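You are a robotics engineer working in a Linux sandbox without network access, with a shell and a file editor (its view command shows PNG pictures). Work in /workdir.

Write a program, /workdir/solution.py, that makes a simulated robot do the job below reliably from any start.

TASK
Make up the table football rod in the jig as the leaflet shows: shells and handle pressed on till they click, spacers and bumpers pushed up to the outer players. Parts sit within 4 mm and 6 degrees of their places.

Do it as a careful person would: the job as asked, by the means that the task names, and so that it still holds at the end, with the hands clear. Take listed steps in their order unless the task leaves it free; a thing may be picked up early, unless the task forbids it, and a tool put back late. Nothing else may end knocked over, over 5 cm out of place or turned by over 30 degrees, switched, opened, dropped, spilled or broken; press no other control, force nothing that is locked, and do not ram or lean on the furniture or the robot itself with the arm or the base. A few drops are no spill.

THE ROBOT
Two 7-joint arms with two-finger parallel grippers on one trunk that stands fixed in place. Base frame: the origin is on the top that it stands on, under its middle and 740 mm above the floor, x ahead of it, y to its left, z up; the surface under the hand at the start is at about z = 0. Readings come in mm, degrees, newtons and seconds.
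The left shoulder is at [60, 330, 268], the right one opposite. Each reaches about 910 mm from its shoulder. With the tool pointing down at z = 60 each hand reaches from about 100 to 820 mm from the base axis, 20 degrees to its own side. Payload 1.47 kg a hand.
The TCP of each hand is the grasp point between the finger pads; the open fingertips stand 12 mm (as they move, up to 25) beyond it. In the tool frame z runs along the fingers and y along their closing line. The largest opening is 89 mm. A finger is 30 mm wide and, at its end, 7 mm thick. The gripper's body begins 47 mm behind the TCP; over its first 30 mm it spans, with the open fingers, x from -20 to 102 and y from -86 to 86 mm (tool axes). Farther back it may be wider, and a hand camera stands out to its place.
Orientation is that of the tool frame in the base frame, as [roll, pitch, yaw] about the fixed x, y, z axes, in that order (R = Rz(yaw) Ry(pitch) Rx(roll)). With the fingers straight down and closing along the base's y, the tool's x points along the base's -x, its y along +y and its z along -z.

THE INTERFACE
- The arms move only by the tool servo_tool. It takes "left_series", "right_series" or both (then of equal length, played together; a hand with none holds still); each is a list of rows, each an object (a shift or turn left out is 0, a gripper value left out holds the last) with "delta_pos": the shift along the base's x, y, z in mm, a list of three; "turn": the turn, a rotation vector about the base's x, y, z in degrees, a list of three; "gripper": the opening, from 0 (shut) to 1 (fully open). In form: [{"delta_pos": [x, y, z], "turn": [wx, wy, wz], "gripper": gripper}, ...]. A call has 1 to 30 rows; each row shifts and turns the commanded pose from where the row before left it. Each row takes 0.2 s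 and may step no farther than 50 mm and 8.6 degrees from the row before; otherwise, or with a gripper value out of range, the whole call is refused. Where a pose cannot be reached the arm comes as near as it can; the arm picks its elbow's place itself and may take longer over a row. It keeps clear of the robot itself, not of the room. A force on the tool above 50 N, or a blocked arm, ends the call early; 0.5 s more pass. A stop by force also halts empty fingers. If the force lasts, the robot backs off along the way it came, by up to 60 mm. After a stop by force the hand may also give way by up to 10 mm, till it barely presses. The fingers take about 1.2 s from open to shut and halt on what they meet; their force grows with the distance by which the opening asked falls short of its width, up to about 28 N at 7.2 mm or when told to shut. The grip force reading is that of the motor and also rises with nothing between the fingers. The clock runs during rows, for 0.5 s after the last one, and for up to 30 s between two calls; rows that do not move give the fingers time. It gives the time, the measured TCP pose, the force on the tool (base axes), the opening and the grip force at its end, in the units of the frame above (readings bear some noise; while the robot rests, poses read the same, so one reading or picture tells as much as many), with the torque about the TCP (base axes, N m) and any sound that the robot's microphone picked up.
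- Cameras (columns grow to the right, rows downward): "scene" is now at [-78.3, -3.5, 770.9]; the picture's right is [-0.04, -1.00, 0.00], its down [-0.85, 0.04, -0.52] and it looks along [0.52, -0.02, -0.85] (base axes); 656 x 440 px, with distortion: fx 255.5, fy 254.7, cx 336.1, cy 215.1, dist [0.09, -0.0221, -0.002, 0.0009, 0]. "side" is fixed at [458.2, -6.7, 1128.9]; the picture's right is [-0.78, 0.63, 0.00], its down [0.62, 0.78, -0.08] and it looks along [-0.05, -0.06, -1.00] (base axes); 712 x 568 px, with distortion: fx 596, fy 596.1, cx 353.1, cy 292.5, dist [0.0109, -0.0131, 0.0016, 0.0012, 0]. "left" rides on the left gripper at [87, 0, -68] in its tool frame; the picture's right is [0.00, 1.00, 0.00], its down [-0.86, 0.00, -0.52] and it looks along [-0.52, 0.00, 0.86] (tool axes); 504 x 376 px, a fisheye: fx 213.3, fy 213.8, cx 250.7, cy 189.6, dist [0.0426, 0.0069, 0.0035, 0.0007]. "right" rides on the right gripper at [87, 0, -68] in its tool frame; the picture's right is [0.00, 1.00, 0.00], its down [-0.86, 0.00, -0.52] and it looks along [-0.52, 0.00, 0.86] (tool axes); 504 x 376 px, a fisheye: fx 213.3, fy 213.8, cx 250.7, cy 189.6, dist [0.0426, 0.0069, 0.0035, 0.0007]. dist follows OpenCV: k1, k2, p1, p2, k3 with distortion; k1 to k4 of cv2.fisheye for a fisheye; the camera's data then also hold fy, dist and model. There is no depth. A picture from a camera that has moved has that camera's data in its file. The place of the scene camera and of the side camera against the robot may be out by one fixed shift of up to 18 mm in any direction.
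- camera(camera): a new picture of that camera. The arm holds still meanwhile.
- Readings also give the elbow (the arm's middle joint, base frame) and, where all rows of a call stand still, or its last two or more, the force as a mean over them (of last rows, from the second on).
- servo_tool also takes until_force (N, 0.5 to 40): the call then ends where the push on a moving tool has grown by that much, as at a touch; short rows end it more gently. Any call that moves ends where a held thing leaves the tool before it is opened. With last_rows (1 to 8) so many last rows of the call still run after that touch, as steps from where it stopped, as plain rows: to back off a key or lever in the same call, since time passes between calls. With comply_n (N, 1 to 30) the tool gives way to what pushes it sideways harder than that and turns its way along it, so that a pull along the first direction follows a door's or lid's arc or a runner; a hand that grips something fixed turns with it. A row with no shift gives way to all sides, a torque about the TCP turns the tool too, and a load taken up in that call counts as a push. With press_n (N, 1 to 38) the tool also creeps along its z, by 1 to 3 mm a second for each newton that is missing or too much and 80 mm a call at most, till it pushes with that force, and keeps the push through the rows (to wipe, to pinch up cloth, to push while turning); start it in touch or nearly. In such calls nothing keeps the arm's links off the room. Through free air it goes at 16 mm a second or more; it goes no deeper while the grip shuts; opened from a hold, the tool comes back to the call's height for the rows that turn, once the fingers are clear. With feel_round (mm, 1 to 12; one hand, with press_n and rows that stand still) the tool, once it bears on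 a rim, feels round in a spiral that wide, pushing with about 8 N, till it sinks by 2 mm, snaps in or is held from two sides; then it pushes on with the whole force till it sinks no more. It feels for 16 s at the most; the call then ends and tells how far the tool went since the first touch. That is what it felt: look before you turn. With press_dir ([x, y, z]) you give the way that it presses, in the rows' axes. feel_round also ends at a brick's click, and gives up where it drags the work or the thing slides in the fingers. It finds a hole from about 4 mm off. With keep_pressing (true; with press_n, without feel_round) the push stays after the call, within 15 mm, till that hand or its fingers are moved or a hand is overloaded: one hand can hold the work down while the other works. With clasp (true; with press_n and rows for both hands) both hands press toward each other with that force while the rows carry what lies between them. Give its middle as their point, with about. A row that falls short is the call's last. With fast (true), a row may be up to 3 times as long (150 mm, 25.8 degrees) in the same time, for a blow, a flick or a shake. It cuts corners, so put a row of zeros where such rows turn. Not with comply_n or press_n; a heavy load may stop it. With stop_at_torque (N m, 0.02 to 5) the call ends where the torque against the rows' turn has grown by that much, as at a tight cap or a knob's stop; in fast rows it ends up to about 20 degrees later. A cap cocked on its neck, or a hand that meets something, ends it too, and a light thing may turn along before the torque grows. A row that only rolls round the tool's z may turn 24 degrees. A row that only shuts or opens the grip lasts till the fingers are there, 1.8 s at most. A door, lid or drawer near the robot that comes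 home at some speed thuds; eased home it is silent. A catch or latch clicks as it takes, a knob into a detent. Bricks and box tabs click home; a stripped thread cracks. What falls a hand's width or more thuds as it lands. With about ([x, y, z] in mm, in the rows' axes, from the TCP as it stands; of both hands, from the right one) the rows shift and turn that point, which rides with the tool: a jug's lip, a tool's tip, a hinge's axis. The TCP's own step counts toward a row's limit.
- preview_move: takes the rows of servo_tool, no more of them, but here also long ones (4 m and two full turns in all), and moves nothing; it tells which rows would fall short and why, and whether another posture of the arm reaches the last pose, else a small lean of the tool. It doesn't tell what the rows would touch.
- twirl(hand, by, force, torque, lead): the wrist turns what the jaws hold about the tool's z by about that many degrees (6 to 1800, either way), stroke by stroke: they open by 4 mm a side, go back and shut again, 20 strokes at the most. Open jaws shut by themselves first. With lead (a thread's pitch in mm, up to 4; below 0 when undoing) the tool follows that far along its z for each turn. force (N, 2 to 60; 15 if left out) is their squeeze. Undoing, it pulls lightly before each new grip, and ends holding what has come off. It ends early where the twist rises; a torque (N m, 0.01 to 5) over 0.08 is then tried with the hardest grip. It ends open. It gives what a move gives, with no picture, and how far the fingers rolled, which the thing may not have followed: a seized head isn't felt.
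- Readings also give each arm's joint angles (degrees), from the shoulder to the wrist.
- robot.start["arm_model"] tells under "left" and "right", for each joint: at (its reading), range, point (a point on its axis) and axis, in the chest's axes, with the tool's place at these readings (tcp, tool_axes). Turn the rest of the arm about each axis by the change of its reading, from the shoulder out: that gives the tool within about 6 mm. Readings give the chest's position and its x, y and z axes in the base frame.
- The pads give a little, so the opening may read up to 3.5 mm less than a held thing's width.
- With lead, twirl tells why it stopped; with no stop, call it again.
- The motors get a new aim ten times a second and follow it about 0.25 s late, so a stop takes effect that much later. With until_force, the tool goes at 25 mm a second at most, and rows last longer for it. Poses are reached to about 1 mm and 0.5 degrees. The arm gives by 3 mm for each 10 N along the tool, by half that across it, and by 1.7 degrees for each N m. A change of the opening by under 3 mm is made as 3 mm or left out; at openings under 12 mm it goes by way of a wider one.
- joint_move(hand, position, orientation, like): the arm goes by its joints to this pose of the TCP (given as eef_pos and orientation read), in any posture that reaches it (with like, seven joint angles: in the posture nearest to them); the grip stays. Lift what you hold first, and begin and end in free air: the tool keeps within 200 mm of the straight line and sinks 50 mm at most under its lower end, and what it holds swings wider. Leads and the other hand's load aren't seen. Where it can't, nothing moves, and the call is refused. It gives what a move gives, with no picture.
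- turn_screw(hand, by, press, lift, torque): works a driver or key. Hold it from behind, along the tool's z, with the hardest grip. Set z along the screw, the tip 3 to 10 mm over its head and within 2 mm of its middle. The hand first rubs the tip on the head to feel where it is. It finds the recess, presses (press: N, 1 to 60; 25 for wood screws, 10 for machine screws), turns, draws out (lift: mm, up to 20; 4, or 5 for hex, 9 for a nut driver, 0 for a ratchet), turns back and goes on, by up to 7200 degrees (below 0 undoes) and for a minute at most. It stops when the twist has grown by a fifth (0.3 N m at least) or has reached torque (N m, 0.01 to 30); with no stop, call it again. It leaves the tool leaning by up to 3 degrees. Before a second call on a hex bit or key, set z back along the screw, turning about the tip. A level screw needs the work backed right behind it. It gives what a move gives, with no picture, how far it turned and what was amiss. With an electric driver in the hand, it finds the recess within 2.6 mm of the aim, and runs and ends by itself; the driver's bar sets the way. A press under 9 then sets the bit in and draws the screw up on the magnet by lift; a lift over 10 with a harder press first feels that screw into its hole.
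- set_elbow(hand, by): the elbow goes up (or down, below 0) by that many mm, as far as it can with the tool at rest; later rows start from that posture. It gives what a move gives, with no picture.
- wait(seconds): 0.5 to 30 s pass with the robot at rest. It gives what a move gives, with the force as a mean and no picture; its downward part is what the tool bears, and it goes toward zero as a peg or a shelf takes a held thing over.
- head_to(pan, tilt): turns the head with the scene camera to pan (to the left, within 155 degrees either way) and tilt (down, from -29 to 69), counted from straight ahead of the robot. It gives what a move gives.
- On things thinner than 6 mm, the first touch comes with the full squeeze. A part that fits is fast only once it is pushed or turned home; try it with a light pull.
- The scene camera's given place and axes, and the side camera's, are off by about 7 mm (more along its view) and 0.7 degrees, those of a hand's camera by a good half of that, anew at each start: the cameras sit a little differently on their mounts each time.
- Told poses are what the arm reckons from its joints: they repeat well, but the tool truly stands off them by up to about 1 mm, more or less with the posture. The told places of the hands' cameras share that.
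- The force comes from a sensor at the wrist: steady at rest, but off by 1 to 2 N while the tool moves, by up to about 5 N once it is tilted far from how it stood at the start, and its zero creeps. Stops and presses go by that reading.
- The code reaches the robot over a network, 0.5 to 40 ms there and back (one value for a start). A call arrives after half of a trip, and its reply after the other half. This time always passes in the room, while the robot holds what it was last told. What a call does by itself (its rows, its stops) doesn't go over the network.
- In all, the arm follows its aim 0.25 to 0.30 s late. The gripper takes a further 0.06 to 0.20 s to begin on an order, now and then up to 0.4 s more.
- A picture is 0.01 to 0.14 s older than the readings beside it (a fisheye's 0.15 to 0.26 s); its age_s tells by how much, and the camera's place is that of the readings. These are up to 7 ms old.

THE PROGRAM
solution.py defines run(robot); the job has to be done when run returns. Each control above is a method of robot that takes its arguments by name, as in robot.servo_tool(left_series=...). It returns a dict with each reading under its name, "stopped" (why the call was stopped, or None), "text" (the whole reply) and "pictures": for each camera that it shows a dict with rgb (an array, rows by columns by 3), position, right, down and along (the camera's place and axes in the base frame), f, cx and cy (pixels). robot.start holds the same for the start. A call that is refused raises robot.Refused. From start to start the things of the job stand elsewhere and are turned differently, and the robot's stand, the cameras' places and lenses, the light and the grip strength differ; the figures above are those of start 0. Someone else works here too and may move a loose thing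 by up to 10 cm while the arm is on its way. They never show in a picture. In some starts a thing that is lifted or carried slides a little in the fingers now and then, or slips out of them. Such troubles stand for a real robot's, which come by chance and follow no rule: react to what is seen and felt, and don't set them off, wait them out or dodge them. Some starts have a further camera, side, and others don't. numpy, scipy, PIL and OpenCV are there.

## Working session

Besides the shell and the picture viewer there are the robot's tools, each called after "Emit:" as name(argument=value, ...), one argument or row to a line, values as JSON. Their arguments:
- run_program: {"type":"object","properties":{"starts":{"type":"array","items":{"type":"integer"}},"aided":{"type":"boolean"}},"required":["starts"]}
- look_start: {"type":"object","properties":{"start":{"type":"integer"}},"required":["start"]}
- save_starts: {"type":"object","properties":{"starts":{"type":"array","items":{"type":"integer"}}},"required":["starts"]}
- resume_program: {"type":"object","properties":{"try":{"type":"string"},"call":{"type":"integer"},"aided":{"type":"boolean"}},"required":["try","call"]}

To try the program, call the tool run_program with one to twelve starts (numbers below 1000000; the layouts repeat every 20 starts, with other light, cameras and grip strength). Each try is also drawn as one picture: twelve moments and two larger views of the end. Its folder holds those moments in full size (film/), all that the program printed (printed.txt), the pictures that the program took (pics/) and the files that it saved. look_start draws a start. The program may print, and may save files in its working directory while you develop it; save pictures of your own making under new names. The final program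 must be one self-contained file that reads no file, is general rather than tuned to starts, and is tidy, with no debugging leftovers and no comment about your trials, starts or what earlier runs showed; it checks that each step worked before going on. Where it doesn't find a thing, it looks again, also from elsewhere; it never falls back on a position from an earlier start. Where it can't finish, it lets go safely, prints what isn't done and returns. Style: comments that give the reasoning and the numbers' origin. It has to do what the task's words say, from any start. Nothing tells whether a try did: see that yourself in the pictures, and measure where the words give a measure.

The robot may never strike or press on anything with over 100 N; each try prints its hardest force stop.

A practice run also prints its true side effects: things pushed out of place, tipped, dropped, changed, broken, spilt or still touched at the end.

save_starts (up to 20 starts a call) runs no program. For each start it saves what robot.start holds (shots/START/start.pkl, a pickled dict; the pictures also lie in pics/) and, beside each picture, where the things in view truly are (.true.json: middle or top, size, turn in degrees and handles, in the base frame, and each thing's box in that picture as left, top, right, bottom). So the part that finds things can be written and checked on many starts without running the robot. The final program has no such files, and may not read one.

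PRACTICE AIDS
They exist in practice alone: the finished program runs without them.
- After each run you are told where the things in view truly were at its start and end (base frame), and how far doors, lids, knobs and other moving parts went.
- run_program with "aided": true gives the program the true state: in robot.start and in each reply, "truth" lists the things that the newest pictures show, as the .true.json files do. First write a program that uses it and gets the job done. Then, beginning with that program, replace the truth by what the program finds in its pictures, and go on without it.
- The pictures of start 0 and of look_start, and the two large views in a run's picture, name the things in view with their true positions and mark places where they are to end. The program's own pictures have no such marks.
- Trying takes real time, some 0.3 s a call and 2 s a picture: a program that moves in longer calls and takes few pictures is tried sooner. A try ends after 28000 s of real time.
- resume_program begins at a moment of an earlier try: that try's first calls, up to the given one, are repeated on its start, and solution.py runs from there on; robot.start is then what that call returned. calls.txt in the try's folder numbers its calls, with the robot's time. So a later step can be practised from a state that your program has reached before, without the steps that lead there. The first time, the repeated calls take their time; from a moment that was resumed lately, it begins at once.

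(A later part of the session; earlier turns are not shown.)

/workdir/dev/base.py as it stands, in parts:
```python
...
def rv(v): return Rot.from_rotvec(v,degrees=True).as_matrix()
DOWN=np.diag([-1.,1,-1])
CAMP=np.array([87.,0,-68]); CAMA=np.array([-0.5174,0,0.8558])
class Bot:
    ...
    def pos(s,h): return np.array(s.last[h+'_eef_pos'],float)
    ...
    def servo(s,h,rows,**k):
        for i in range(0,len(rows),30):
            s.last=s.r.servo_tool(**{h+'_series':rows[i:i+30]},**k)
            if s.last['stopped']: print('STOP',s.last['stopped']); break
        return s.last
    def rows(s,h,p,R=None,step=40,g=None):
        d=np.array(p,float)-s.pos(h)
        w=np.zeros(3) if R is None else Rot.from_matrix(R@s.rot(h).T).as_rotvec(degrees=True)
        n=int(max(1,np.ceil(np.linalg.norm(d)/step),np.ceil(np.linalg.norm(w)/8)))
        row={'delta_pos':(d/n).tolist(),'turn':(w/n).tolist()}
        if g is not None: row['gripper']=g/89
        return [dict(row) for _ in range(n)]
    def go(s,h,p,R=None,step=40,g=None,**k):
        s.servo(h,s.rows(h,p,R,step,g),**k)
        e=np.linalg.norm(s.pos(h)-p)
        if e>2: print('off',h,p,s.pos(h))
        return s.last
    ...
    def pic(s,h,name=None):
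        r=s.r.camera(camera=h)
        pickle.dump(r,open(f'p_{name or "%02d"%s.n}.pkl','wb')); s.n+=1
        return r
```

Emit:
run_program(
  starts=[0],
  aided=true,
)

```text
start 0: the program ran to its end; ended at 35 s after 35 calls; force stops 0; side effects: none; picture: runs/002_start0/film.png
truly, at the start (base frame, mm): player back shell middle [306.0, 343.0, 10.0], turned -144.0 degrees; player back shell middle [551.0, 305.0, 10.0], turned 172.0 degrees; player back shell middle [246.0, 196.0, 10.0], turned 16.0 degrees; steel rod middle [366.0, -87.0, 30.0], turned -3.0 degrees; nylon spacer middle [438.0, 7.0, 22.0], turned 90.0 degrees; rubber bumper middle [438.0, -48.0, 25.0], turned 90.0 degrees; nylon spacer middle [436.0, -268.0, 22.0], turned 90.0 degrees; rubber bumper middle [435.0, -323.0, 25.0], turned 90.0 degrees; player front shell middle [251.0, -425.0, 7.0], turned 17.0 degrees; player front shell middle [560.0, -392.0, 7.0], turned -102.0 degrees; player front shell middle [392.0, -526.0, 7.0], turned -180.0 degrees; rod handle middle [437.0, -160.0, 27.0], turned -90.0 degrees; leaflet middle [588.0, -62.0, 133.0], turned -87.0 degrees; rod rest middle [367.0, -85.0, 16.0], turned -93.0 degrees; grooved batten middle [437.0, -158.0, 6.0], turned -90.0 degrees
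truly, at the end (base frame, mm): player back shell middle [306.0, 343.0, 10.0], turned -144.0 degrees; player back shell middle [551.0, 305.0, 10.0], turned 172.0 degrees; player back shell middle [246.0, 196.0, 10.0], turned 16.0 degrees; steel rod middle [366.0, -87.0, 30.0], turned -3.0 degrees; nylon spacer middle [438.0, 7.0, 22.0], turned 90.0 degrees; rubber bumper middle [438.0, -48.0, 25.0], turned 90.0 degrees; nylon spacer middle [436.0, -268.0, 22.0], turned 90.0 degrees; rubber bumper middle [435.0, -323.0, 25.0], turned 90.0 degrees; player front shell middle [251.0, -425.0, 7.0], turned 17.0 degrees; player front shell middle [560.0, -392.0, 7.0], turned -102.0 degrees; player front shell middle [392.0, -526.0, 7.0], turned -180.0 degrees; rod handle middle [437.0, -160.0, 27.0], turned -90.0 degrees; leaflet middle [588.0, -62.0, 133.0], turned -87.0 degrees; rod rest middle [367.0, -85.0, 16.0], turned -93.0 degrees; grooved batten middle [437.0, -158.0, 6.0], turned -90.0 degrees
clock: 2.6
left_eef_pos: [452.1, 100.0, 267.5]
left_orientation: [180.0, 0.0, 180.0]
left_force: [0.0, -0.1, 0.1]
left_torque: [0.01, 0.01, 0.0]
left_opening: 88.7
left_finger_force: 0.2
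left_joint angles: [27.4, -4.2, 3.0, 115.1, 0.2, 69.1, -149.8]
left_elbow: [86.1, 312.9, 564.2]
right_eef_pos: [301.0, -450.1, 300.9]
right_orientation: [-180.0, 0.1, 180.0]
right_force: [-0.1, 0.2, 0.0]
right_torque: [-0.03, -0.02, -0.01]
right_opening: 88.7
right_finger_force: 0.0
right_joint angles: [51.6, -71.3, -41.0, 136.0, -40.2, 105.3, -156.7]
right_elbow: [-78.2, -559.1, 399.3]
right joints allow a turn about the tool's z of: [360.0, -60.0]
chest position: [-0.1, -0.0, 268.1]
chest axes: [[1.0, 0.0, 0.0], [0.0, 1.0, 0.0], [0.0, 0.0, 1.0]]
head pan, tilt: [-2.5, 58.6]
dict_keys(['stopped', 'text', 'clock', 'left_eef_pos', 'left_orientation', 'left_force', 'left_torque', 'left_opening', 'left_finger_force', 'left_joint angles', 'left_elbow', 'right_eef_pos', 'right_orientation', 'right_force', 'right_torque', 'right_opening', 'right_finger_force', 'right_joint angles', 'right_elbow', "right joints allow a turn about the tool's z of", 'chest position', 'chest axes', 'head pan, tilt', 'truth', 'pictures']) dict_keys([])
taken dict_keys(['stopped', 'text', 'taken', 'truth', 'pictures'])
off left [ 476.03249846 -160.          113.91276146] [ 463.5 -144.9  113.4]
```

```bash
cd /workdir; ls runs/002_start0 runs/002_start0/pics; head -12 runs/002_start0/calls.txt | cut -c1-200; python3 -c "
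import cv2,numpy as np,pickle,glob
fs=sorted(glob.glob('runs/002_start0/**/p_*.pkl',recursive=True))
ims=[pickle.load(open(f,'rb'))['pictures'] for f in fs]
print([list(i) for i in ims])
ims=[list(i.values())[0]['rgb'][::-1,::-1,::-1] for i in ims]
o=[0,1,2,5,4,3,6,7,8]
cv2.imwrite('tmp/m1.png',np.vstack([np.hstack([ims[j] for j in o[i:i+3]]) for i in (0,3,6)]))
"
```

```text
runs/002_start0:
calls.txt
film
film.png
p_00.pkl
p_01.pkl
p_02.pkl
p_03.pkl
p_04.pkl
p_05.pkl
p_06.pkl
p_07.pkl
p_08.pkl
p_09.pkl
p_10.pkl
p_11.pkl
p_12.pkl
p_13.pkl
p_14.pkl
p_15.pkl
pics
printed.txt
solution.py

runs/002_start0/pics:
000_left.json
000_left.png
000_right.json
000_right.png
000_scene.json
000_scene.png
000_side.json
000_side.png
003_left.json
003_left.png
006_left.json
006_left.png
008_left.json
008_left.png
010_left.json
010_left.png
012_left.json
012_left.png
015_left.json
015_left.png
017_left.json
017_left.png
019_left.json
019_left.png
021_left.json
021_left.png
025_left.json
025_left.png
027_left.json
027_left.png
030_left.json
030_left.png
032_left.json
032_left.png
034_left.json
034_left.png
037_left.json
037_left.png
040_right.json
040_right.png
1 2.6 s servo_tool
2 3.9 s servo_tool
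3 4.0 s camera
4 5.3 s servo_tool
5 5.4 s camera
6 7.0 s servo_tool
7 7.0 s camera
8 8.2 s servo_tool
9 8.2 s camera
10 9.6 s servo_tool
11 9.6 s camera
12 11.8 s servo_tool
[['left'], ['left'], ['left'], ['left'], ['left'], ['left'], ['left'], ['left'], ['left'], ['left'], ['left'], ['left'], ['left'], ['left'], ['left'], ['right']]
```

View /workdir/tmp/m1.png

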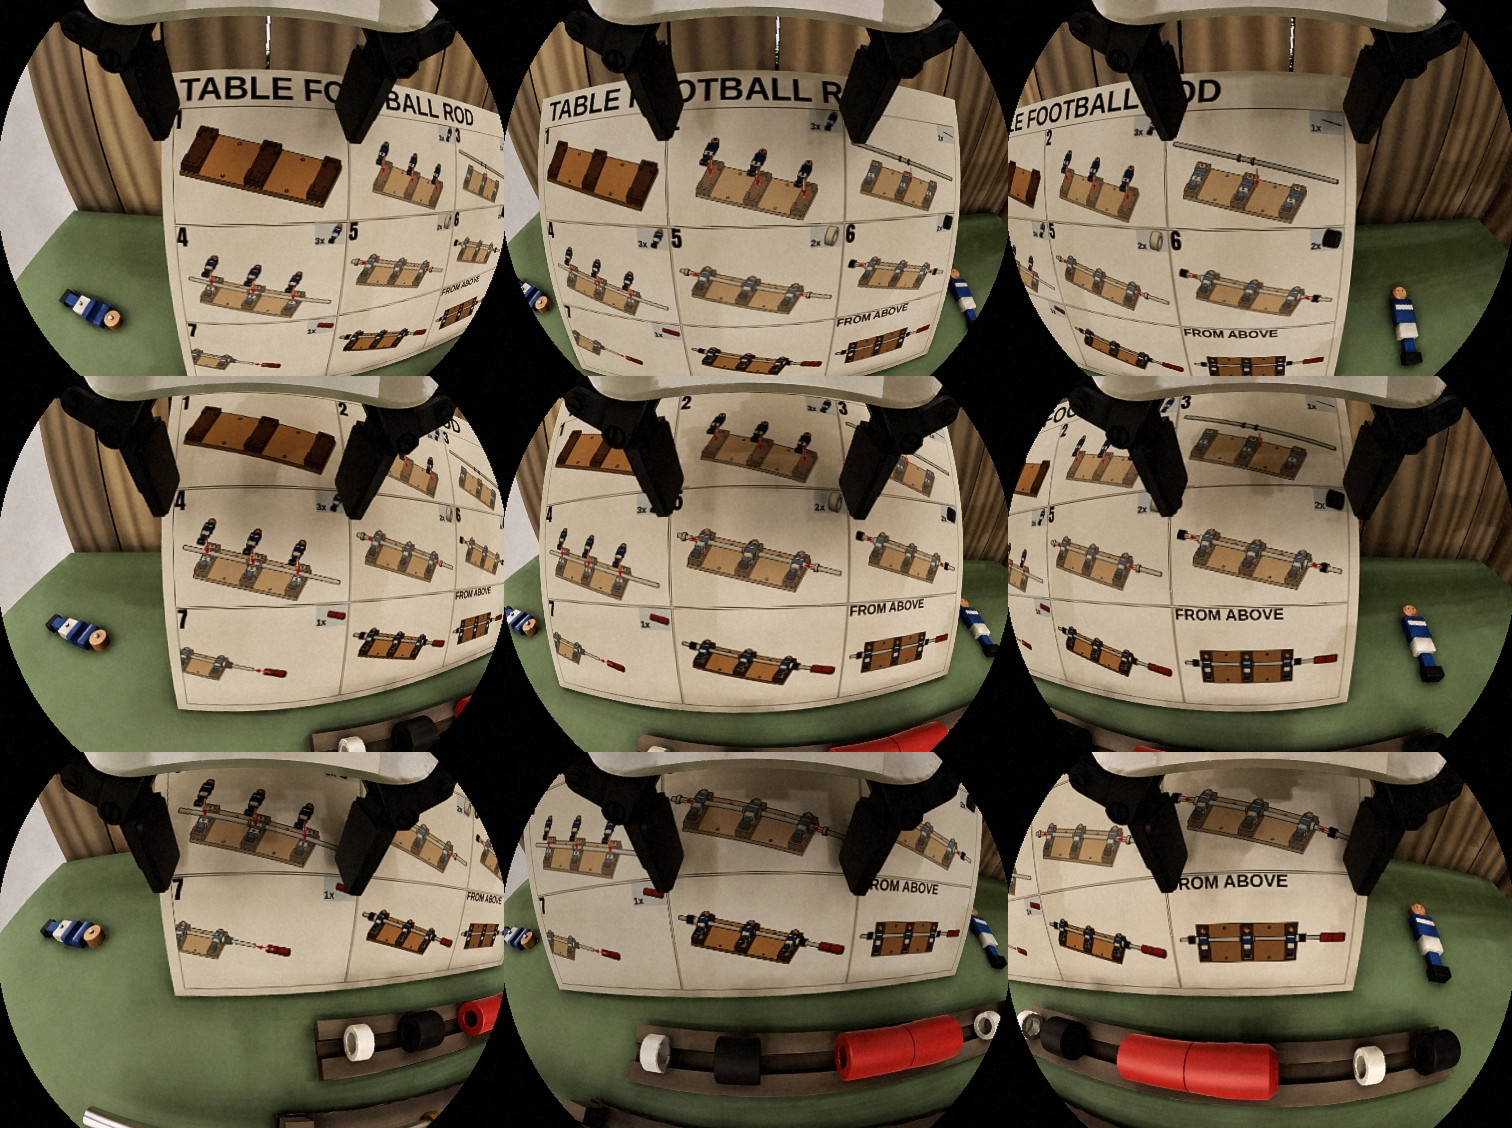

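```bash
cd /workdir; python3 -c "
import cv2,numpy as np,pickle,glob
fs=sorted(glob.glob('runs/002_start0/**/p_*.pkl',recursive=True))
ims=[pickle.load(open(f,'rb'))['pictures'] for f in fs]
ims=[list(i.values())[0]['rgb'][::-1,::-1,::-1] for i in ims]
def c(i,x,y,w=176,h=112): return cv2.resize(np.ascontiguousarray(ims[i][y:y+h,x:x+w]),None,fx=4,fy=4,interpolation=cv2.INTER_CUBIC)
cs=[c(1,165,112),c(2,160,112),c(5,175,115),c(8,165,120),c(7,170,120),c(6,170,120)]
cv2.imwrite('tmp/m1.png',np.vstack([np.hstack(cs[i:i+2]) for i in (0,2,4)]))
o=[9,10,11,12,14,15]
cv2.imwrite('tmp/m2.png',np.vstack([np.hstack([ims[j] for j in o[i:i+3]]) for i in (0,3)]))
"
```

```text
(no output)
```

View /workdir/tmp/m1.png

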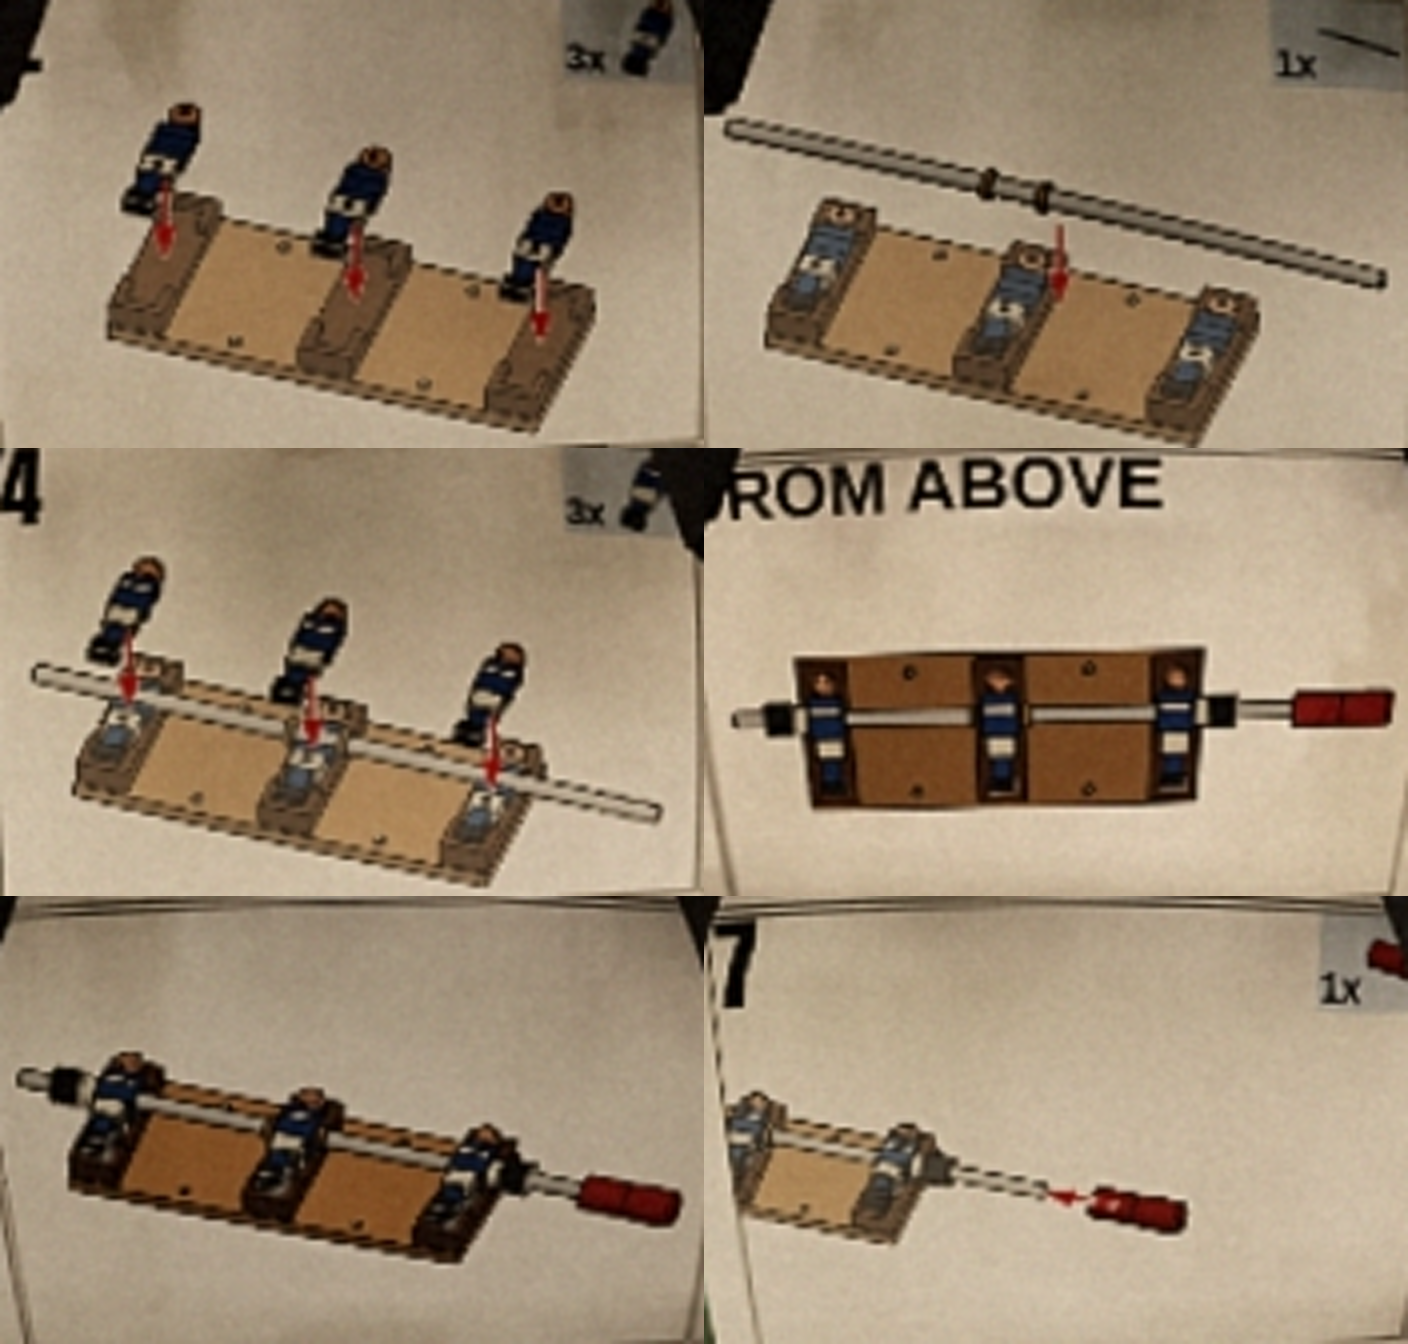

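View /workdir/tmp/m2.png

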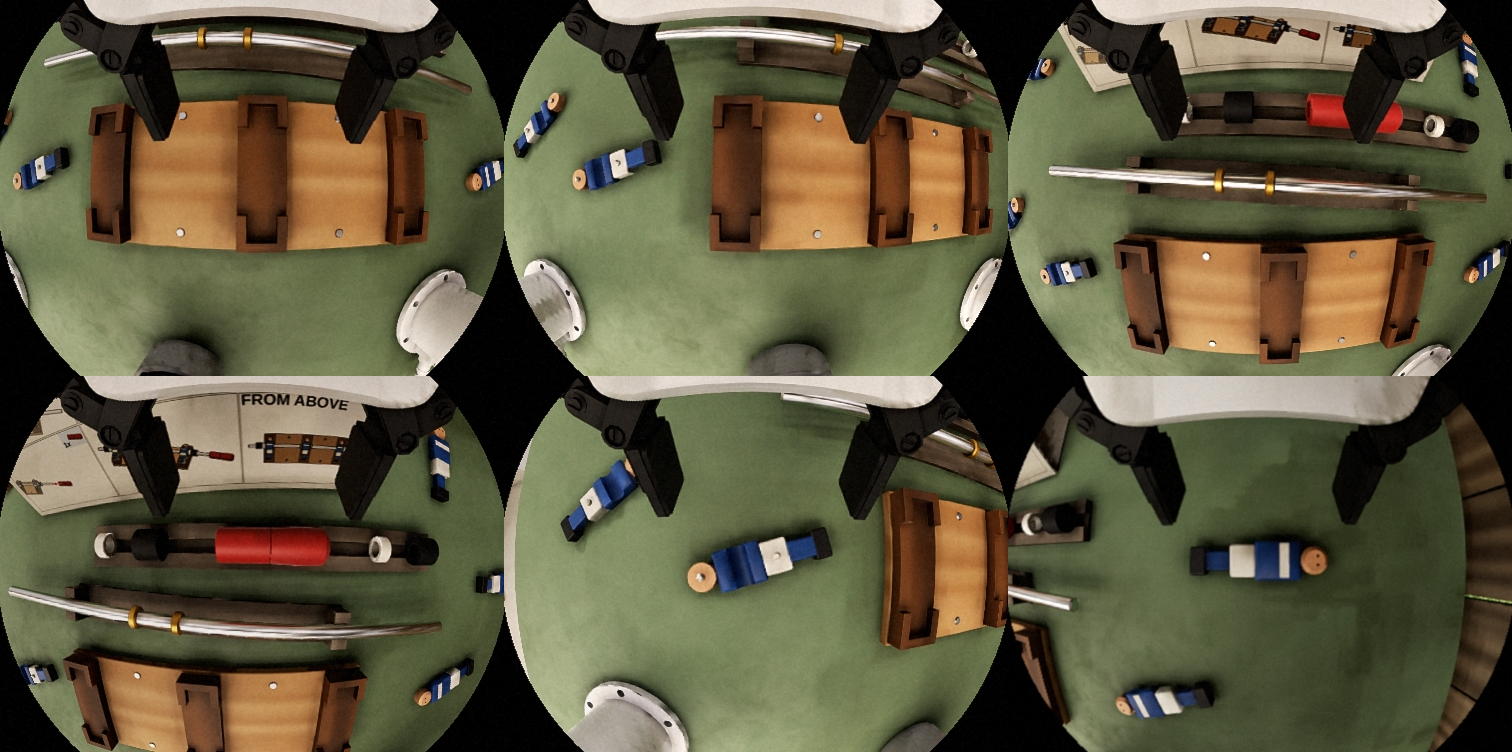

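```bash
cd /workdir; cat >> dev/base.py <<'E'
def tool(phi,tilt=0):
    # phi: azimuth of tool x (camera side); tilt>0 turns the camera toward looking straight down
    return rv([0,0,phi-180])@rv([0,tilt,0])@DOWN
def see(b,h,t,phi,tilt,dist,name,off=0):
    R=tool(phi,tilt)
    a=rv([0,off,0])@CAMA
    cam=np.array(t,float)-dist*(R@a)
    p=cam-R@CAMP
    if p[2]<45: print('low',name,p)
    b.servo(h,b.rows(h,p,R)+[{},{},{}])
    r=b.pic(h,name); r['state']={k:v for k,v in b.last.items() if k not in('truth','pictures')}
    pickle.dump(r,open(f'p_{name}.pkl','wb'))
    print(name,np.round(p,1),b.pos(h),b.last[h+'_orientation'],b.last[h+'_joint angles'])
E
cat > dev/e2.py <<'E'
def run(robot):
    b=Bot(robot)
    b.go('right',[300,-450,300]); print(b.pos('right'))
    for i in range(3):
        b.servo('right',[{}]); print(b.pos('right'),b.last['clock'])
    for i in range(3):
        b.servo('right',[{'delta_pos':[0.5,0,0]}]); print(b.pos('right'),b.last['clock'])
    b.last=robot.wait(seconds=1); print(b.pos('right'),b.last['clock'])
    J=[230,-95,25]; h='left'
    b.go(h,[300,-50,200])
    see(b,h,J,-180,31,190,'j0')
    see(b,h,J,-180,0,150,'j1')
    see(b,h,J,-180,0,110,'j2',31)
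    see(b,h,J,-135,0,170,'j3')
    see(b,h,J,-90,0,150,'j4')
    see(b,h,[230,40,25],-90,0,140,'j5')
    see(b,h,J,-90,25,200,'j6')
    see(b,h,J,-45,0,170,'j7')
    see(b,h,J,0,0,150,'j8')
    see(b,h,J,0,0,110,'j9',31)
    see(b,h,J,0,31,200,'j10')
    see(b,h,[230,40,25],0,0,110,'j11',31)
    see(b,h,[230,40,25],90,0,140,'j12')
    see(b,h,[230,40,25],90,-25,170,'j13')
    b.go(h,[260,150,150],tool(16))
    S=[246,196,14]
    see(b,h,S,16,0,100,'b0',31)
    see(b,h,S,16,-30,110,'b1',10)
    see(b,h,S,-74,0,100,'b2',31)
    see(b,h,S,-74,0,125,'b3')
    b.go(h,[400,100,150],tool(0))
    b.go(h,[400,100,150],tool(90))
    see(b,h,[438,7,22],90,-20,110,'s0',10)
    see(b,h,[438,-110,22],90,-20,120,'s1',10)
    see(b,h,[380,180,30],90,-30,110,'r0',10)
    b.go(h,[400,100,150],tool(0))
    b.go(h,[400,0,150],tool(-90))
    b.go(h,[400,0,150],tool(-180))
    see(b,h,[438,-20,22],-180,25,135,'s2',6)
    see(b,h,[366,-50,30],-180,0,110,'r1',31)
    b.go(h,[400,200,250],DOWN)
    h='right'
    S=[392,-526,14]
    b.go(h,[400,-500,200],tool(90))
    see(b,h,S,90,0,100,'f0',31)
    see(b,h,S,0,0,100,'f1',31)
    see(b,h,S,0,-30,110,'f2',10)
    b.go(h,[400,-400,200],tool(-90))
    see(b,h,[435,-323,25],-90,-20,110,'s3',10)
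    see(b,h,[352,-354,30],-90,-30,110,'r2',10)
    see(b,h,[437,-207,27],-90,-20,120,'s4',10)
E
cat dev/base.py dev/e2.py > solution.py
```

```text
(no output)
```

Emit:
run_program(
  starts=[0],
  aided=true,
)

```text
start 0: the program ran to its end; ended at 101 s after 76 calls; force stops 0; side effects: none; picture: runs/003_start0/film.png
truly, at the start (base frame, mm): player back shell middle [306.0, 343.0, 10.0], turned -144.0 degrees; player back shell middle [551.0, 305.0, 10.0], turned 172.0 degrees; player back shell middle [246.0, 196.0, 10.0], turned 16.0 degrees; steel rod middle [366.0, -87.0, 30.0], turned -3.0 degrees; nylon spacer middle [438.0, 7.0, 22.0], turned 90.0 degrees; rubber bumper middle [438.0, -48.0, 25.0], turned 90.0 degrees; nylon spacer middle [436.0, -268.0, 22.0], turned 90.0 degrees; rubber bumper middle [435.0, -323.0, 25.0], turned 90.0 degrees; player front shell middle [251.0, -425.0, 7.0], turned 17.0 degrees; player front shell middle [560.0, -392.0, 7.0], turned -102.0 degrees; player front shell middle [392.0, -526.0, 7.0], turned -180.0 degrees; rod handle middle [437.0, -160.0, 27.0], turned -90.0 degrees; leaflet middle [588.0, -62.0, 133.0], turned -87.0 degrees; rod rest middle [367.0, -85.0, 16.0], turned -93.0 degrees; grooved batten middle [437.0, -158.0, 6.0], turned -90.0 degrees
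truly, at the end (base frame, mm): player back shell middle [306.0, 343.0, 10.0], turned -144.0 degrees; player back shell middle [551.0, 305.0, 10.0], turned 172.0 degrees; player back shell middle [246.0, 196.0, 10.0], turned 16.0 degrees; steel rod middle [366.0, -87.0, 30.0], turned -3.0 degrees; nylon spacer middle [438.0, 7.0, 22.0], turned 90.0 degrees; rubber bumper middle [438.0, -48.0, 25.0], turned 90.0 degrees; nylon spacer middle [436.0, -268.0, 22.0], turned 90.0 degrees; rubber bumper middle [435.0, -323.0, 25.0], turned 90.0 degrees; player front shell middle [251.0, -425.0, 7.0], turned 17.0 degrees; player front shell middle [560.0, -392.0, 7.0], turned -102.0 degrees; player front shell middle [392.0, -526.0, 7.0], turned -180.0 degrees; rod handle middle [437.0, -160.0, 27.0], turned -90.0 degrees; grooved batten middle [437.0, -158.0, 6.0], turned -90.0 degrees; rod rest middle [367.0, -85.0, 16.0], turned -93.0 degrees; leaflet middle [610.0, -62.0, 133.0], turned -89.0 degrees
.1, 152.0, 36.0, 15.2, -56.1]
j7 [230.7 -95.7 102.5] [231.2 -95.4 102.3] [180.0, -0.3, -44.9] [62.3, 8.3, 5.9, 129.5, -1.4, 42.0, 24.3]
j8 [220.6 -95.   85.4] [219.9 -95.3  86. ] [179.7, 0.1, -0.1] [65.9, 9.6, 3.5, 131.1, -0.6, 39.1, 69.7]
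j9 [143.3 -95.   67. ] [143.4 -95.2  66.7] [-179.8, 0.1, 0.1] [71.3, 9.1, 7.5, 135.9, -2.0, 35.4, 80.4]
j10 [191.  -95.  121.9] [191.2 -94.5 122.2] [-179.9, -31.1, 0.2] [79.7, 4.2, 5.1, 134.2, -44.3, 48.2, 117.2]
j11 [143.3  40.   67. ] [143.3  40.2  67.2] [179.9, 0.2, -0.2] [83.7, -14.3, -10.9, 162.4, -4.6, 31.6, 76.9]
j12 [230.   25.4  76.8] [229.8  25.5  76.3] [179.8, -0.2, 90.2] [64.5, -6.6, -3.6, 152.9, -1.3, 33.8, 152.2]
j13 [230.   73.6  94.8] [229.7  73.8  95.1] [-179.8, 24.9, 90.1] [72.9, -30.8, -26.6, 176.0, 14.3, 13.9, 124.1]
b0 [162.6 172.1  46. ] [162.2 171.6  45.9] [-180.0, 0.2, 15.9] [98.4, -64.6, -67.9, 179.4, -67.5, 64.8, 113.5]
b1 [223.3 189.5  67.6] [223.5 189.8  67.2] [179.8, 29.7, 16.3] [98.0, -71.9, -86.2, 157.6, -48.8, 76.1, 83.2]
b2 [222.1 279.4  46. ] [222.9 279.5  47.1] [180.0, 0.2, -73.7] [63.0, -115.3, -87.8, 181.1, -87.3, 115.5, -9.6]
b3 [239.8 217.5  53. ] [239.5 217.6  51.2] [-179.7, -0.1, -74.1] [91.8, -101.6, -82.3, 172.7, -84.2, 102.4, 10.2]
s0 [438.  -25.6  70.7] [438.4 -25.4  71.1] [179.9, 20.2, 89.9] [142.9, -79.7, -93.4, 122.6, -81.1, 61.6, 174.0]
s1 [ 438.  -136.    78.2] [ 437.2 -136.4   78.2] [180.0, 20.0, 89.8] [166.4, -65.9, -104.8, 106.6, -68.0, 50.2, 175.2]
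r0 [380.  156.3  83.6] [380.5 155.8  84.2] [179.9, 30.0, 90.1] [94.4, -70.7, -92.1, 152.9, -66.2, 45.4, 146.9]
s2 [487.7 -20.   58.6] [487.9 -19.3  58. ] [179.5, -25.2, -179.9] [169.9, -89.5, -86.7, 75.8, -66.9, 103.6, -110.8]
r1 [452.7 -50.   72. ] [452.  -49.8  72.3] [-179.7, -0.1, -180.0] [163.0, -83.9, -87.1, 103.7, -83.2, 91.1, -93.0]
f0 [ 392.  -612.7   46. ] [ 392.5 -611.7   45.8] [179.8, 0.1, 90.4] [66.1, -43.8, -105.1, 131.6, -58.0, 51.9, -90.4]
f1 [ 305.3 -526.    46. ] [ 305.  -526.5   45.7] [-180.0, 0.1, -0.1] [30.9, -21.8, -76.9, 158.2, -40.5, 33.9, -9.5]
f2 [ 368.3 -526.    67.6] [ 367.7 -526.5   68.2] [-179.7, 29.7, 0.1] [98.9, -29.7, -120.5, 123.2, -35.0, 76.4, 0.7]
s3 [ 435.  -290.4   73.7] [ 434.8 -290.6   73.3] [179.9, 20.1, -89.9] [84.2, 21.0, -87.4, 143.3, 55.2, 53.1, 45.3]
r2 [ 352.  -330.3   83.6] [ 351.6 -329.7   83.1] [-179.6, 29.8, -89.8] [98.1, 24.1, -115.9, 154.9, 56.1, 65.4, 29.6]
s4 [ 437.  -181.    83.2] [ 436.9 -181.4   83.6] [179.4, 20.0, -90.0] [100.0, 29.0, -88.1, 140.7, 64.4, 56.3, 56.3]
```

```bash
cd /workdir; head -16 runs/003_start0/printed.txt; python3 -c "
import cv2,numpy as np,pickle,glob,os
fs=sorted(glob.glob('runs/003_start0/p_*.pkl'))
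D={os.path.basename(f)[2:-4]:pickle.load(open(f,'rb')) for f in fs}
for k,d in sorted(D.items(),key=lambda kv:kv[1]['state']['clock']):
    t=d['truth']; t=t['things'] if isinstance(t,dict) else t
    print(k,[x['centre'] for x in t if x['name']=='leaflet'],end='; ')
I={k:list(d['pictures'].values())[0]['rgb'][::-1,::-1,::-1] for k,d in D.items()}
def c(k,x,y,w=168,h=125,f=3): return cv2.resize(np.ascontiguousarray(I[k][y:y+h,x:x+w]),None,fx=f,fy=f,interpolation=cv2.INTER_CUBIC)
o=['j1','j13','j9','b0','b1','b3','s0','s1','r0','f2','s3','s4']
cv2.imwrite('tmp/m2.png',np.vstack([np.hstack([I[j] for j in o[i:i+3]]) for i in (0,3,6,9)]))
"
```

```text
[ 300.3 -450.2  300. ]
[ 300.3 -450.2  299.9] 2.7
[ 300.3 -450.2  299.9] 3.5
[ 300.3 -450.2  299.9] 4.3
[ 300.3 -450.2  299.9] 5.0
[ 301.3 -450.3  299.9] 5.8
[ 301.3 -450.3  299.9] 6.5
[ 301.3 -450.3  299.9] 8.1
j0 [269.  -95.  111.9] [269.4 -94.5 111.8] [180.0, -31.0, -179.7] [35.9, 23.8, 18.9, 108.4, 18.7, 68.7, -135.1]
j1 [239.4 -95.   85.4] [239.5 -94.8  84.9] [180.0, 0.1, 179.9] [49.8, 11.4, 17.4, 129.4, -5.5, 39.8, -109.0]
j2 [316.7 -95.   67. ] [317.  -95.2  67.2] [179.8, 0.0, 179.8] [44.8, 19.3, 14.5, 121.6, -7.5, 40.1, -116.0]
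j3 [229.3 -95.7 102.5] [229.  -96.  102.6] [179.9, -0.3, -134.8] [54.2, 8.6, 14.2, 129.4, -2.7, 42.3, -64.6]
j4 [230.  -85.6  85.4] [230.4 -85.5  85.6] [-179.8, 0.2, -90.0] [57.0, 9.1, 10.8, 131.9, -3.0, 39.3, -20.0]
j5 [230.   54.6  76.8] [229.4  53.9  76.1] [179.9, -0.1, -90.0] [55.6, -11.3, 2.9, 157.8, 1.2, 33.5, -32.6]
j6 [230.  -66.3 125.5] [230.2 -66.4 125.7] [-179.7, -24.8, -90.3] [69.4, -7.6, -2.1, 152.0, 36.0, 15.2, -56.1]
j7 [230.7 -95.7 102.5] [231.2 -95.4 102.3] [180.0, -0.3, -44.9] [62.3, 8.3, 5.9, 129.5, -1.4, 42.0, 24.3]
j0 [[588.0, -62.0, 133.0]]; j1 [[588.0, -62.0, 133.0]]; j2 [[588.0, -62.0, 133.0]]; j3 [[588.0, -62.0, 133.0]]; j4 [[588.0, -62.0, 133.0]]; j5 [[588.0, -62.0, 133.0]]; j6 [[588.0, -62.0, 133.0]]; j7 [[588.0, -62.0, 133.0]]; j8 [[588.0, -62.0, 133.0]]; j9 [[588.0, -62.0, 133.0]]; j10 [[588.0, -62.0, 133.0]]; j11 [[588.0, -62.0, 133.0]]; j12 [[588.0, -62.0, 133.0]]; j13 [[588.0, -62.0, 133.0]]; b0 []; b1 [[588.0, -62.0, 133.0]]; b2 []; b3 [[588.0, -62.0, 133.0]]; s0 [[588.0, -62.0, 133.0]]; s1 [[588.0, -62.0, 133.0]]; r0 [[588.0, -62.0, 133.0]]; s2 [[610.0, -62.0, 133.0]]; r1 [[610.0, -62.0, 133.0]]; f0 [[610.0, -62.0, 133.0]]; f1 [[610.0, -62.0, 133.0]]; f2 [[610.0, -62.0, 133.0]]; s3 [[610.0, -62.0, 133.0]]; r2 [[610.0, -62.0, 133.0]]; s4 [[610.0, -62.0, 133.0]]; 
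```

View /workdir/tmp/m2.png

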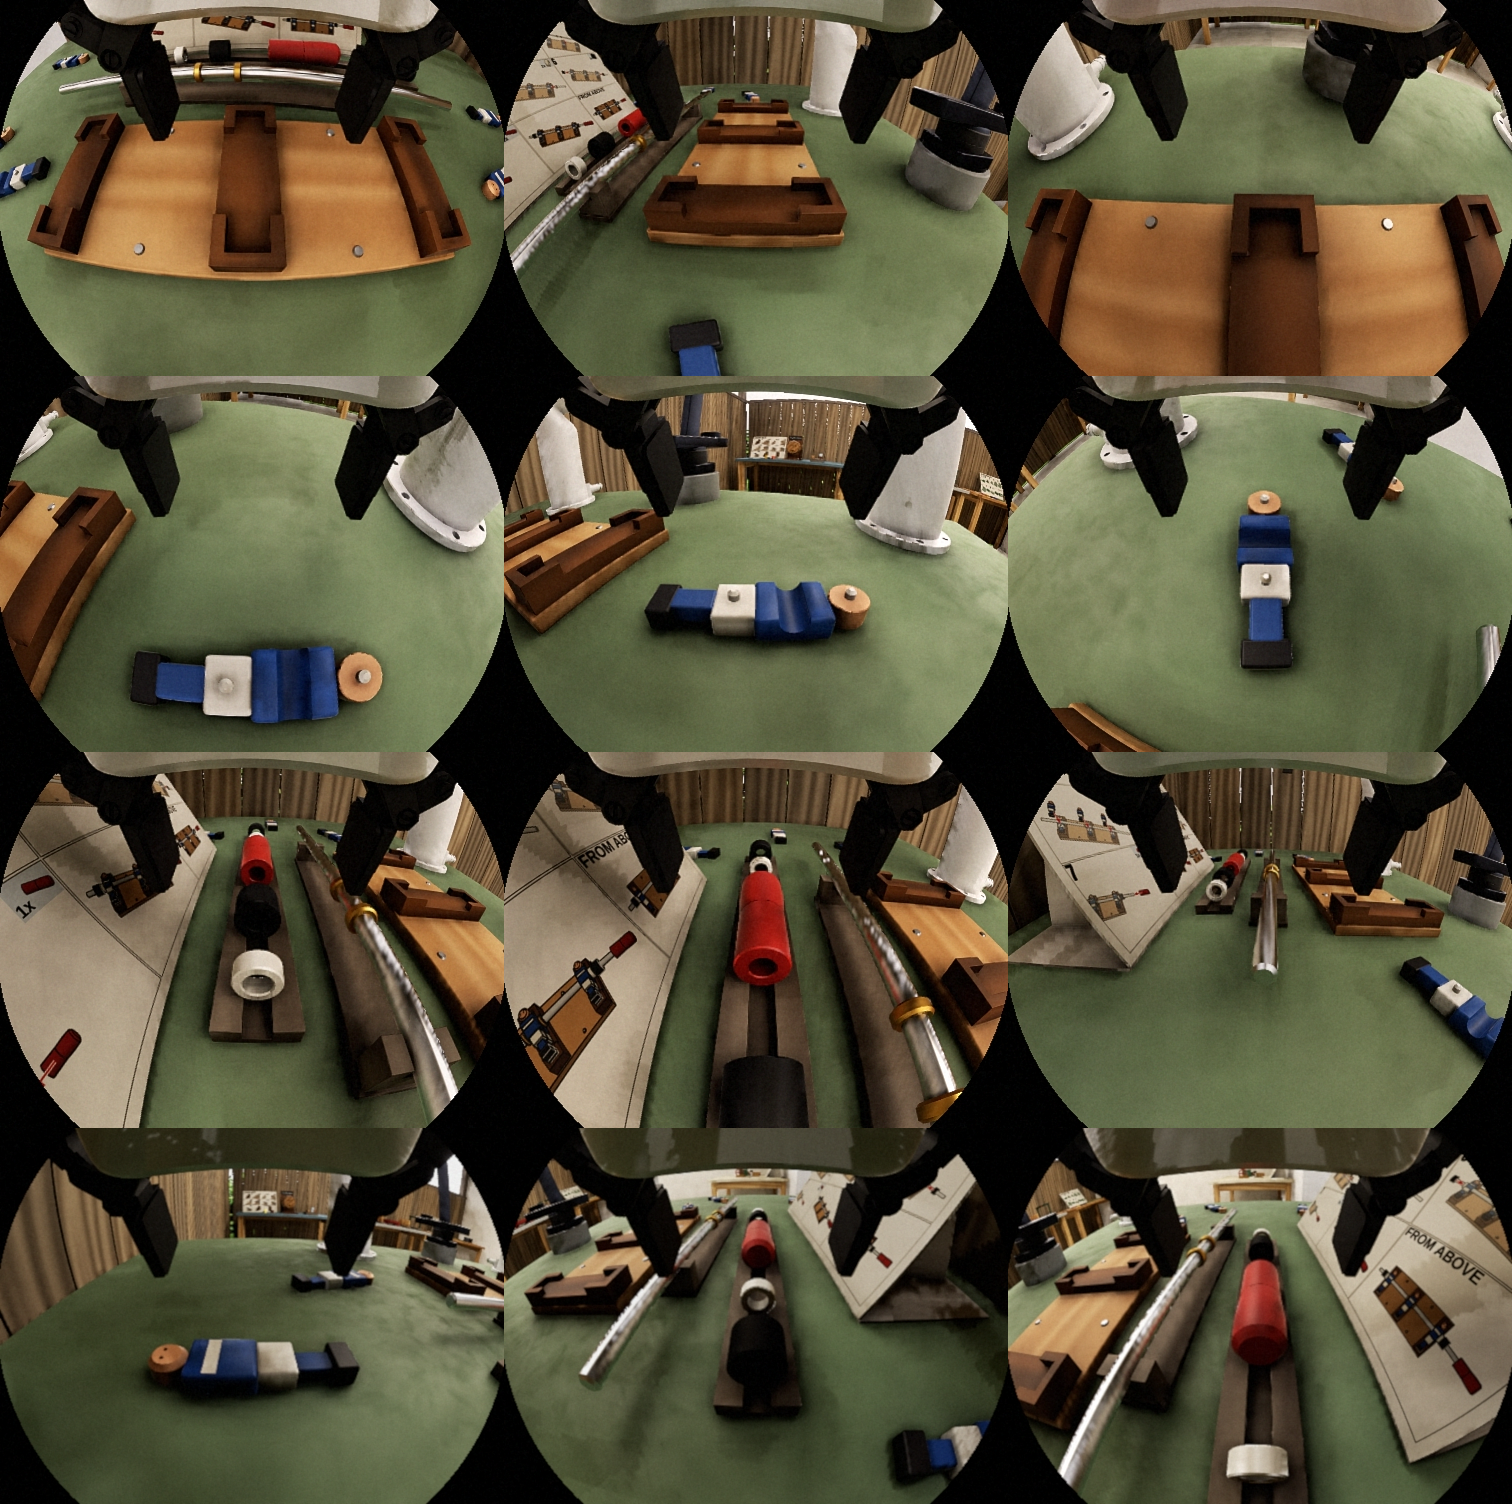

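```bash
cd /workdir; cat > dev/cam.py <<'E'
import numpy as np, cv2, pickle, glob, os, json
from scipy.spatial.transform import Rotation as Rot
def rv(v): return Rot.from_rotvec(v,degrees=True).as_matrix()
def rotm(o): return Rot.from_euler('xyz',o,degrees=True).as_matrix()
class Cam:
    def __init__(s,p,corr=np.zeros(6)):
        s.p=p; s.rgb=p['rgb']; s.R0=np.array([p['right'],p['down'],p['along']]).T
        u,_,vt=np.linalg.svd(s.R0); s.R0=u@vt
        s.t0=np.array(p['position'],float); s.f=np.array([p['f'],p['fy']]); s.c=np.array([p['cx'],p['cy']]); s.k=np.array(p['dist'])
        s.set(corr)
    def set(s,corr):
        s.R=s.R0@rv(corr[3:6]); s.t=s.t0+s.R0@corr[:3]; return s
    def proj(s,P):
        q=(np.asarray(P,float)-s.t)@s.R
        r=np.hypot(q[...,0],q[...,1])+1e-9; th=np.arctan2(r,q[...,2]); t2=th*th; k=s.k
        d=th*(1+t2*(k[0]+t2*(k[1]+t2*(k[2]+t2*k[3]))))
        return q[...,:2]*(d/r)[...,None]*s.f+s.c
    def ray(s,uv):
        m=(np.asarray(uv,float)-s.c)/s.f; d=np.hypot(m[...,0],m[...,1])+1e-9; th=d.copy(); k=s.k
        for _ in range(12):
            t2=th*th; th=d/(1+t2*(k[0]+t2*(k[1]+t2*(k[2]+t2*k[3]))))
        q=np.concatenate([m*(np.sin(th)/d)[...,None],np.cos(th)[...,None]],-1)
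        return q@s.R.T
    def plane(s,uv,z):
        r=s.ray(uv); return s.t+r*((z-s.t[2])/r[...,2])[...,None]
    def ortho(s,o,ex,ey,w,h,res):
        X,Y=np.meshgrid((np.arange(int(w/res))*res-w/2),(np.arange(int(h/res))*res-h/2))
        P=np.array(o)+X[...,None]*np.array(ex)+Y[...,None]*np.array(ey)
        uv=s.proj(P).astype(np.float32)
        return cv2.remap(s.rgb,uv[...,0],uv[...,1],cv2.INTER_CUBIC)
def load(run):
    return {os.path.basename(f)[2:-4]:pickle.load(open(f,'rb')) for f in sorted(glob.glob(run+'/p_*.pkl'))}
def pic(d): return list(d['pictures'].values())[0]
def save(n,im): cv2.imwrite('/workdir/tmp/'+n+'.png',np.ascontiguousarray(im[...,::-1]))
def gam(im,g=0.6): return (255*(im/255.)**g).astype(np.uint8)
def grid(im,w,h,res,step=10):
    im=im.copy()
    for x in np.arange(-(w//2//step)*step,w/2,step):
        u=int(round((x+w/2)/res)); im[::4,u]=(0,255,255); cv2.putText(im,'%d'%x,(u+2,10),0,0.35,(255,255,0))
    for y in np.arange(-(h//2//step)*step,h/2,step):
        u=int(round((y+h/2)/res)); im[u,::4]=(0,255,255); cv2.putText(im,'%d'%y,(0,u-2),0,0.35,(255,255,0))
    return im
E
cat > dev/c1.py <<'E'
from cam import *
from scipy.optimize import least_squares
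D=load('../runs/003_start0')
C={k:Cam(pic(d)) for k,d in D.items()}
for k in ['j0','j3','j8','j12','b1','f0','f2']:
    st=D[k]['state']; h=list(D[k]['pictures'])[0]
    R=rotm(st[h+'_orientation']); print(k,np.round(R.T@(C[k].t0-st[h+'_eef_pos']),2),np.round(Rot.from_matrix(R.T@C[k].R0).as_rotvec(degrees=True),2))
c=C['j0']
S=np.array([c.plane([503-u,375-v],12) for u,v in [(183,116),(180,232),(339,233),(338,118)]]); print(S)
ims=[]
for k in ['j0','j1','j2','j3','j4','j5','j6','j7','j8','j9','j10','j11']:
    ims.append(np.vstack([C[k].ortho(s,[1,0,0],[0,-1,0],30,30,0.25) for s in S]))
save('m1',np.hstack(ims))
E
cd dev; python3 c1.py
```

```text
j0 [ 86.02  -0.3  -68.01] [-24.48 -24.39  87.55]
j3 [ 86.41  -0.36 -67.65] [-24.44 -24.45  87.58]
j8 [ 86.88   0.   -67.45] [-24.36 -24.46  87.46]
j12 [ 86.34   0.44 -68.  ] [-24.33 -24.31  87.61]
b1 [ 87.01   0.21 -68.05] [-24.4  -24.39  87.49]
f0 [ 86.99  -0.35 -67.95] [-24.38 -24.39  87.56]
f2 [ 86.16  -0.37 -68.14] [-24.35 -24.43  87.51]
[[ 301.08527958  -24.22104743   12.        ]
 [ 184.67421188  -23.02163475   12.        ]
 [ 183.79928395 -182.67550876   12.        ]
 [ 300.91535222 -182.46841012   12.        ]]
```

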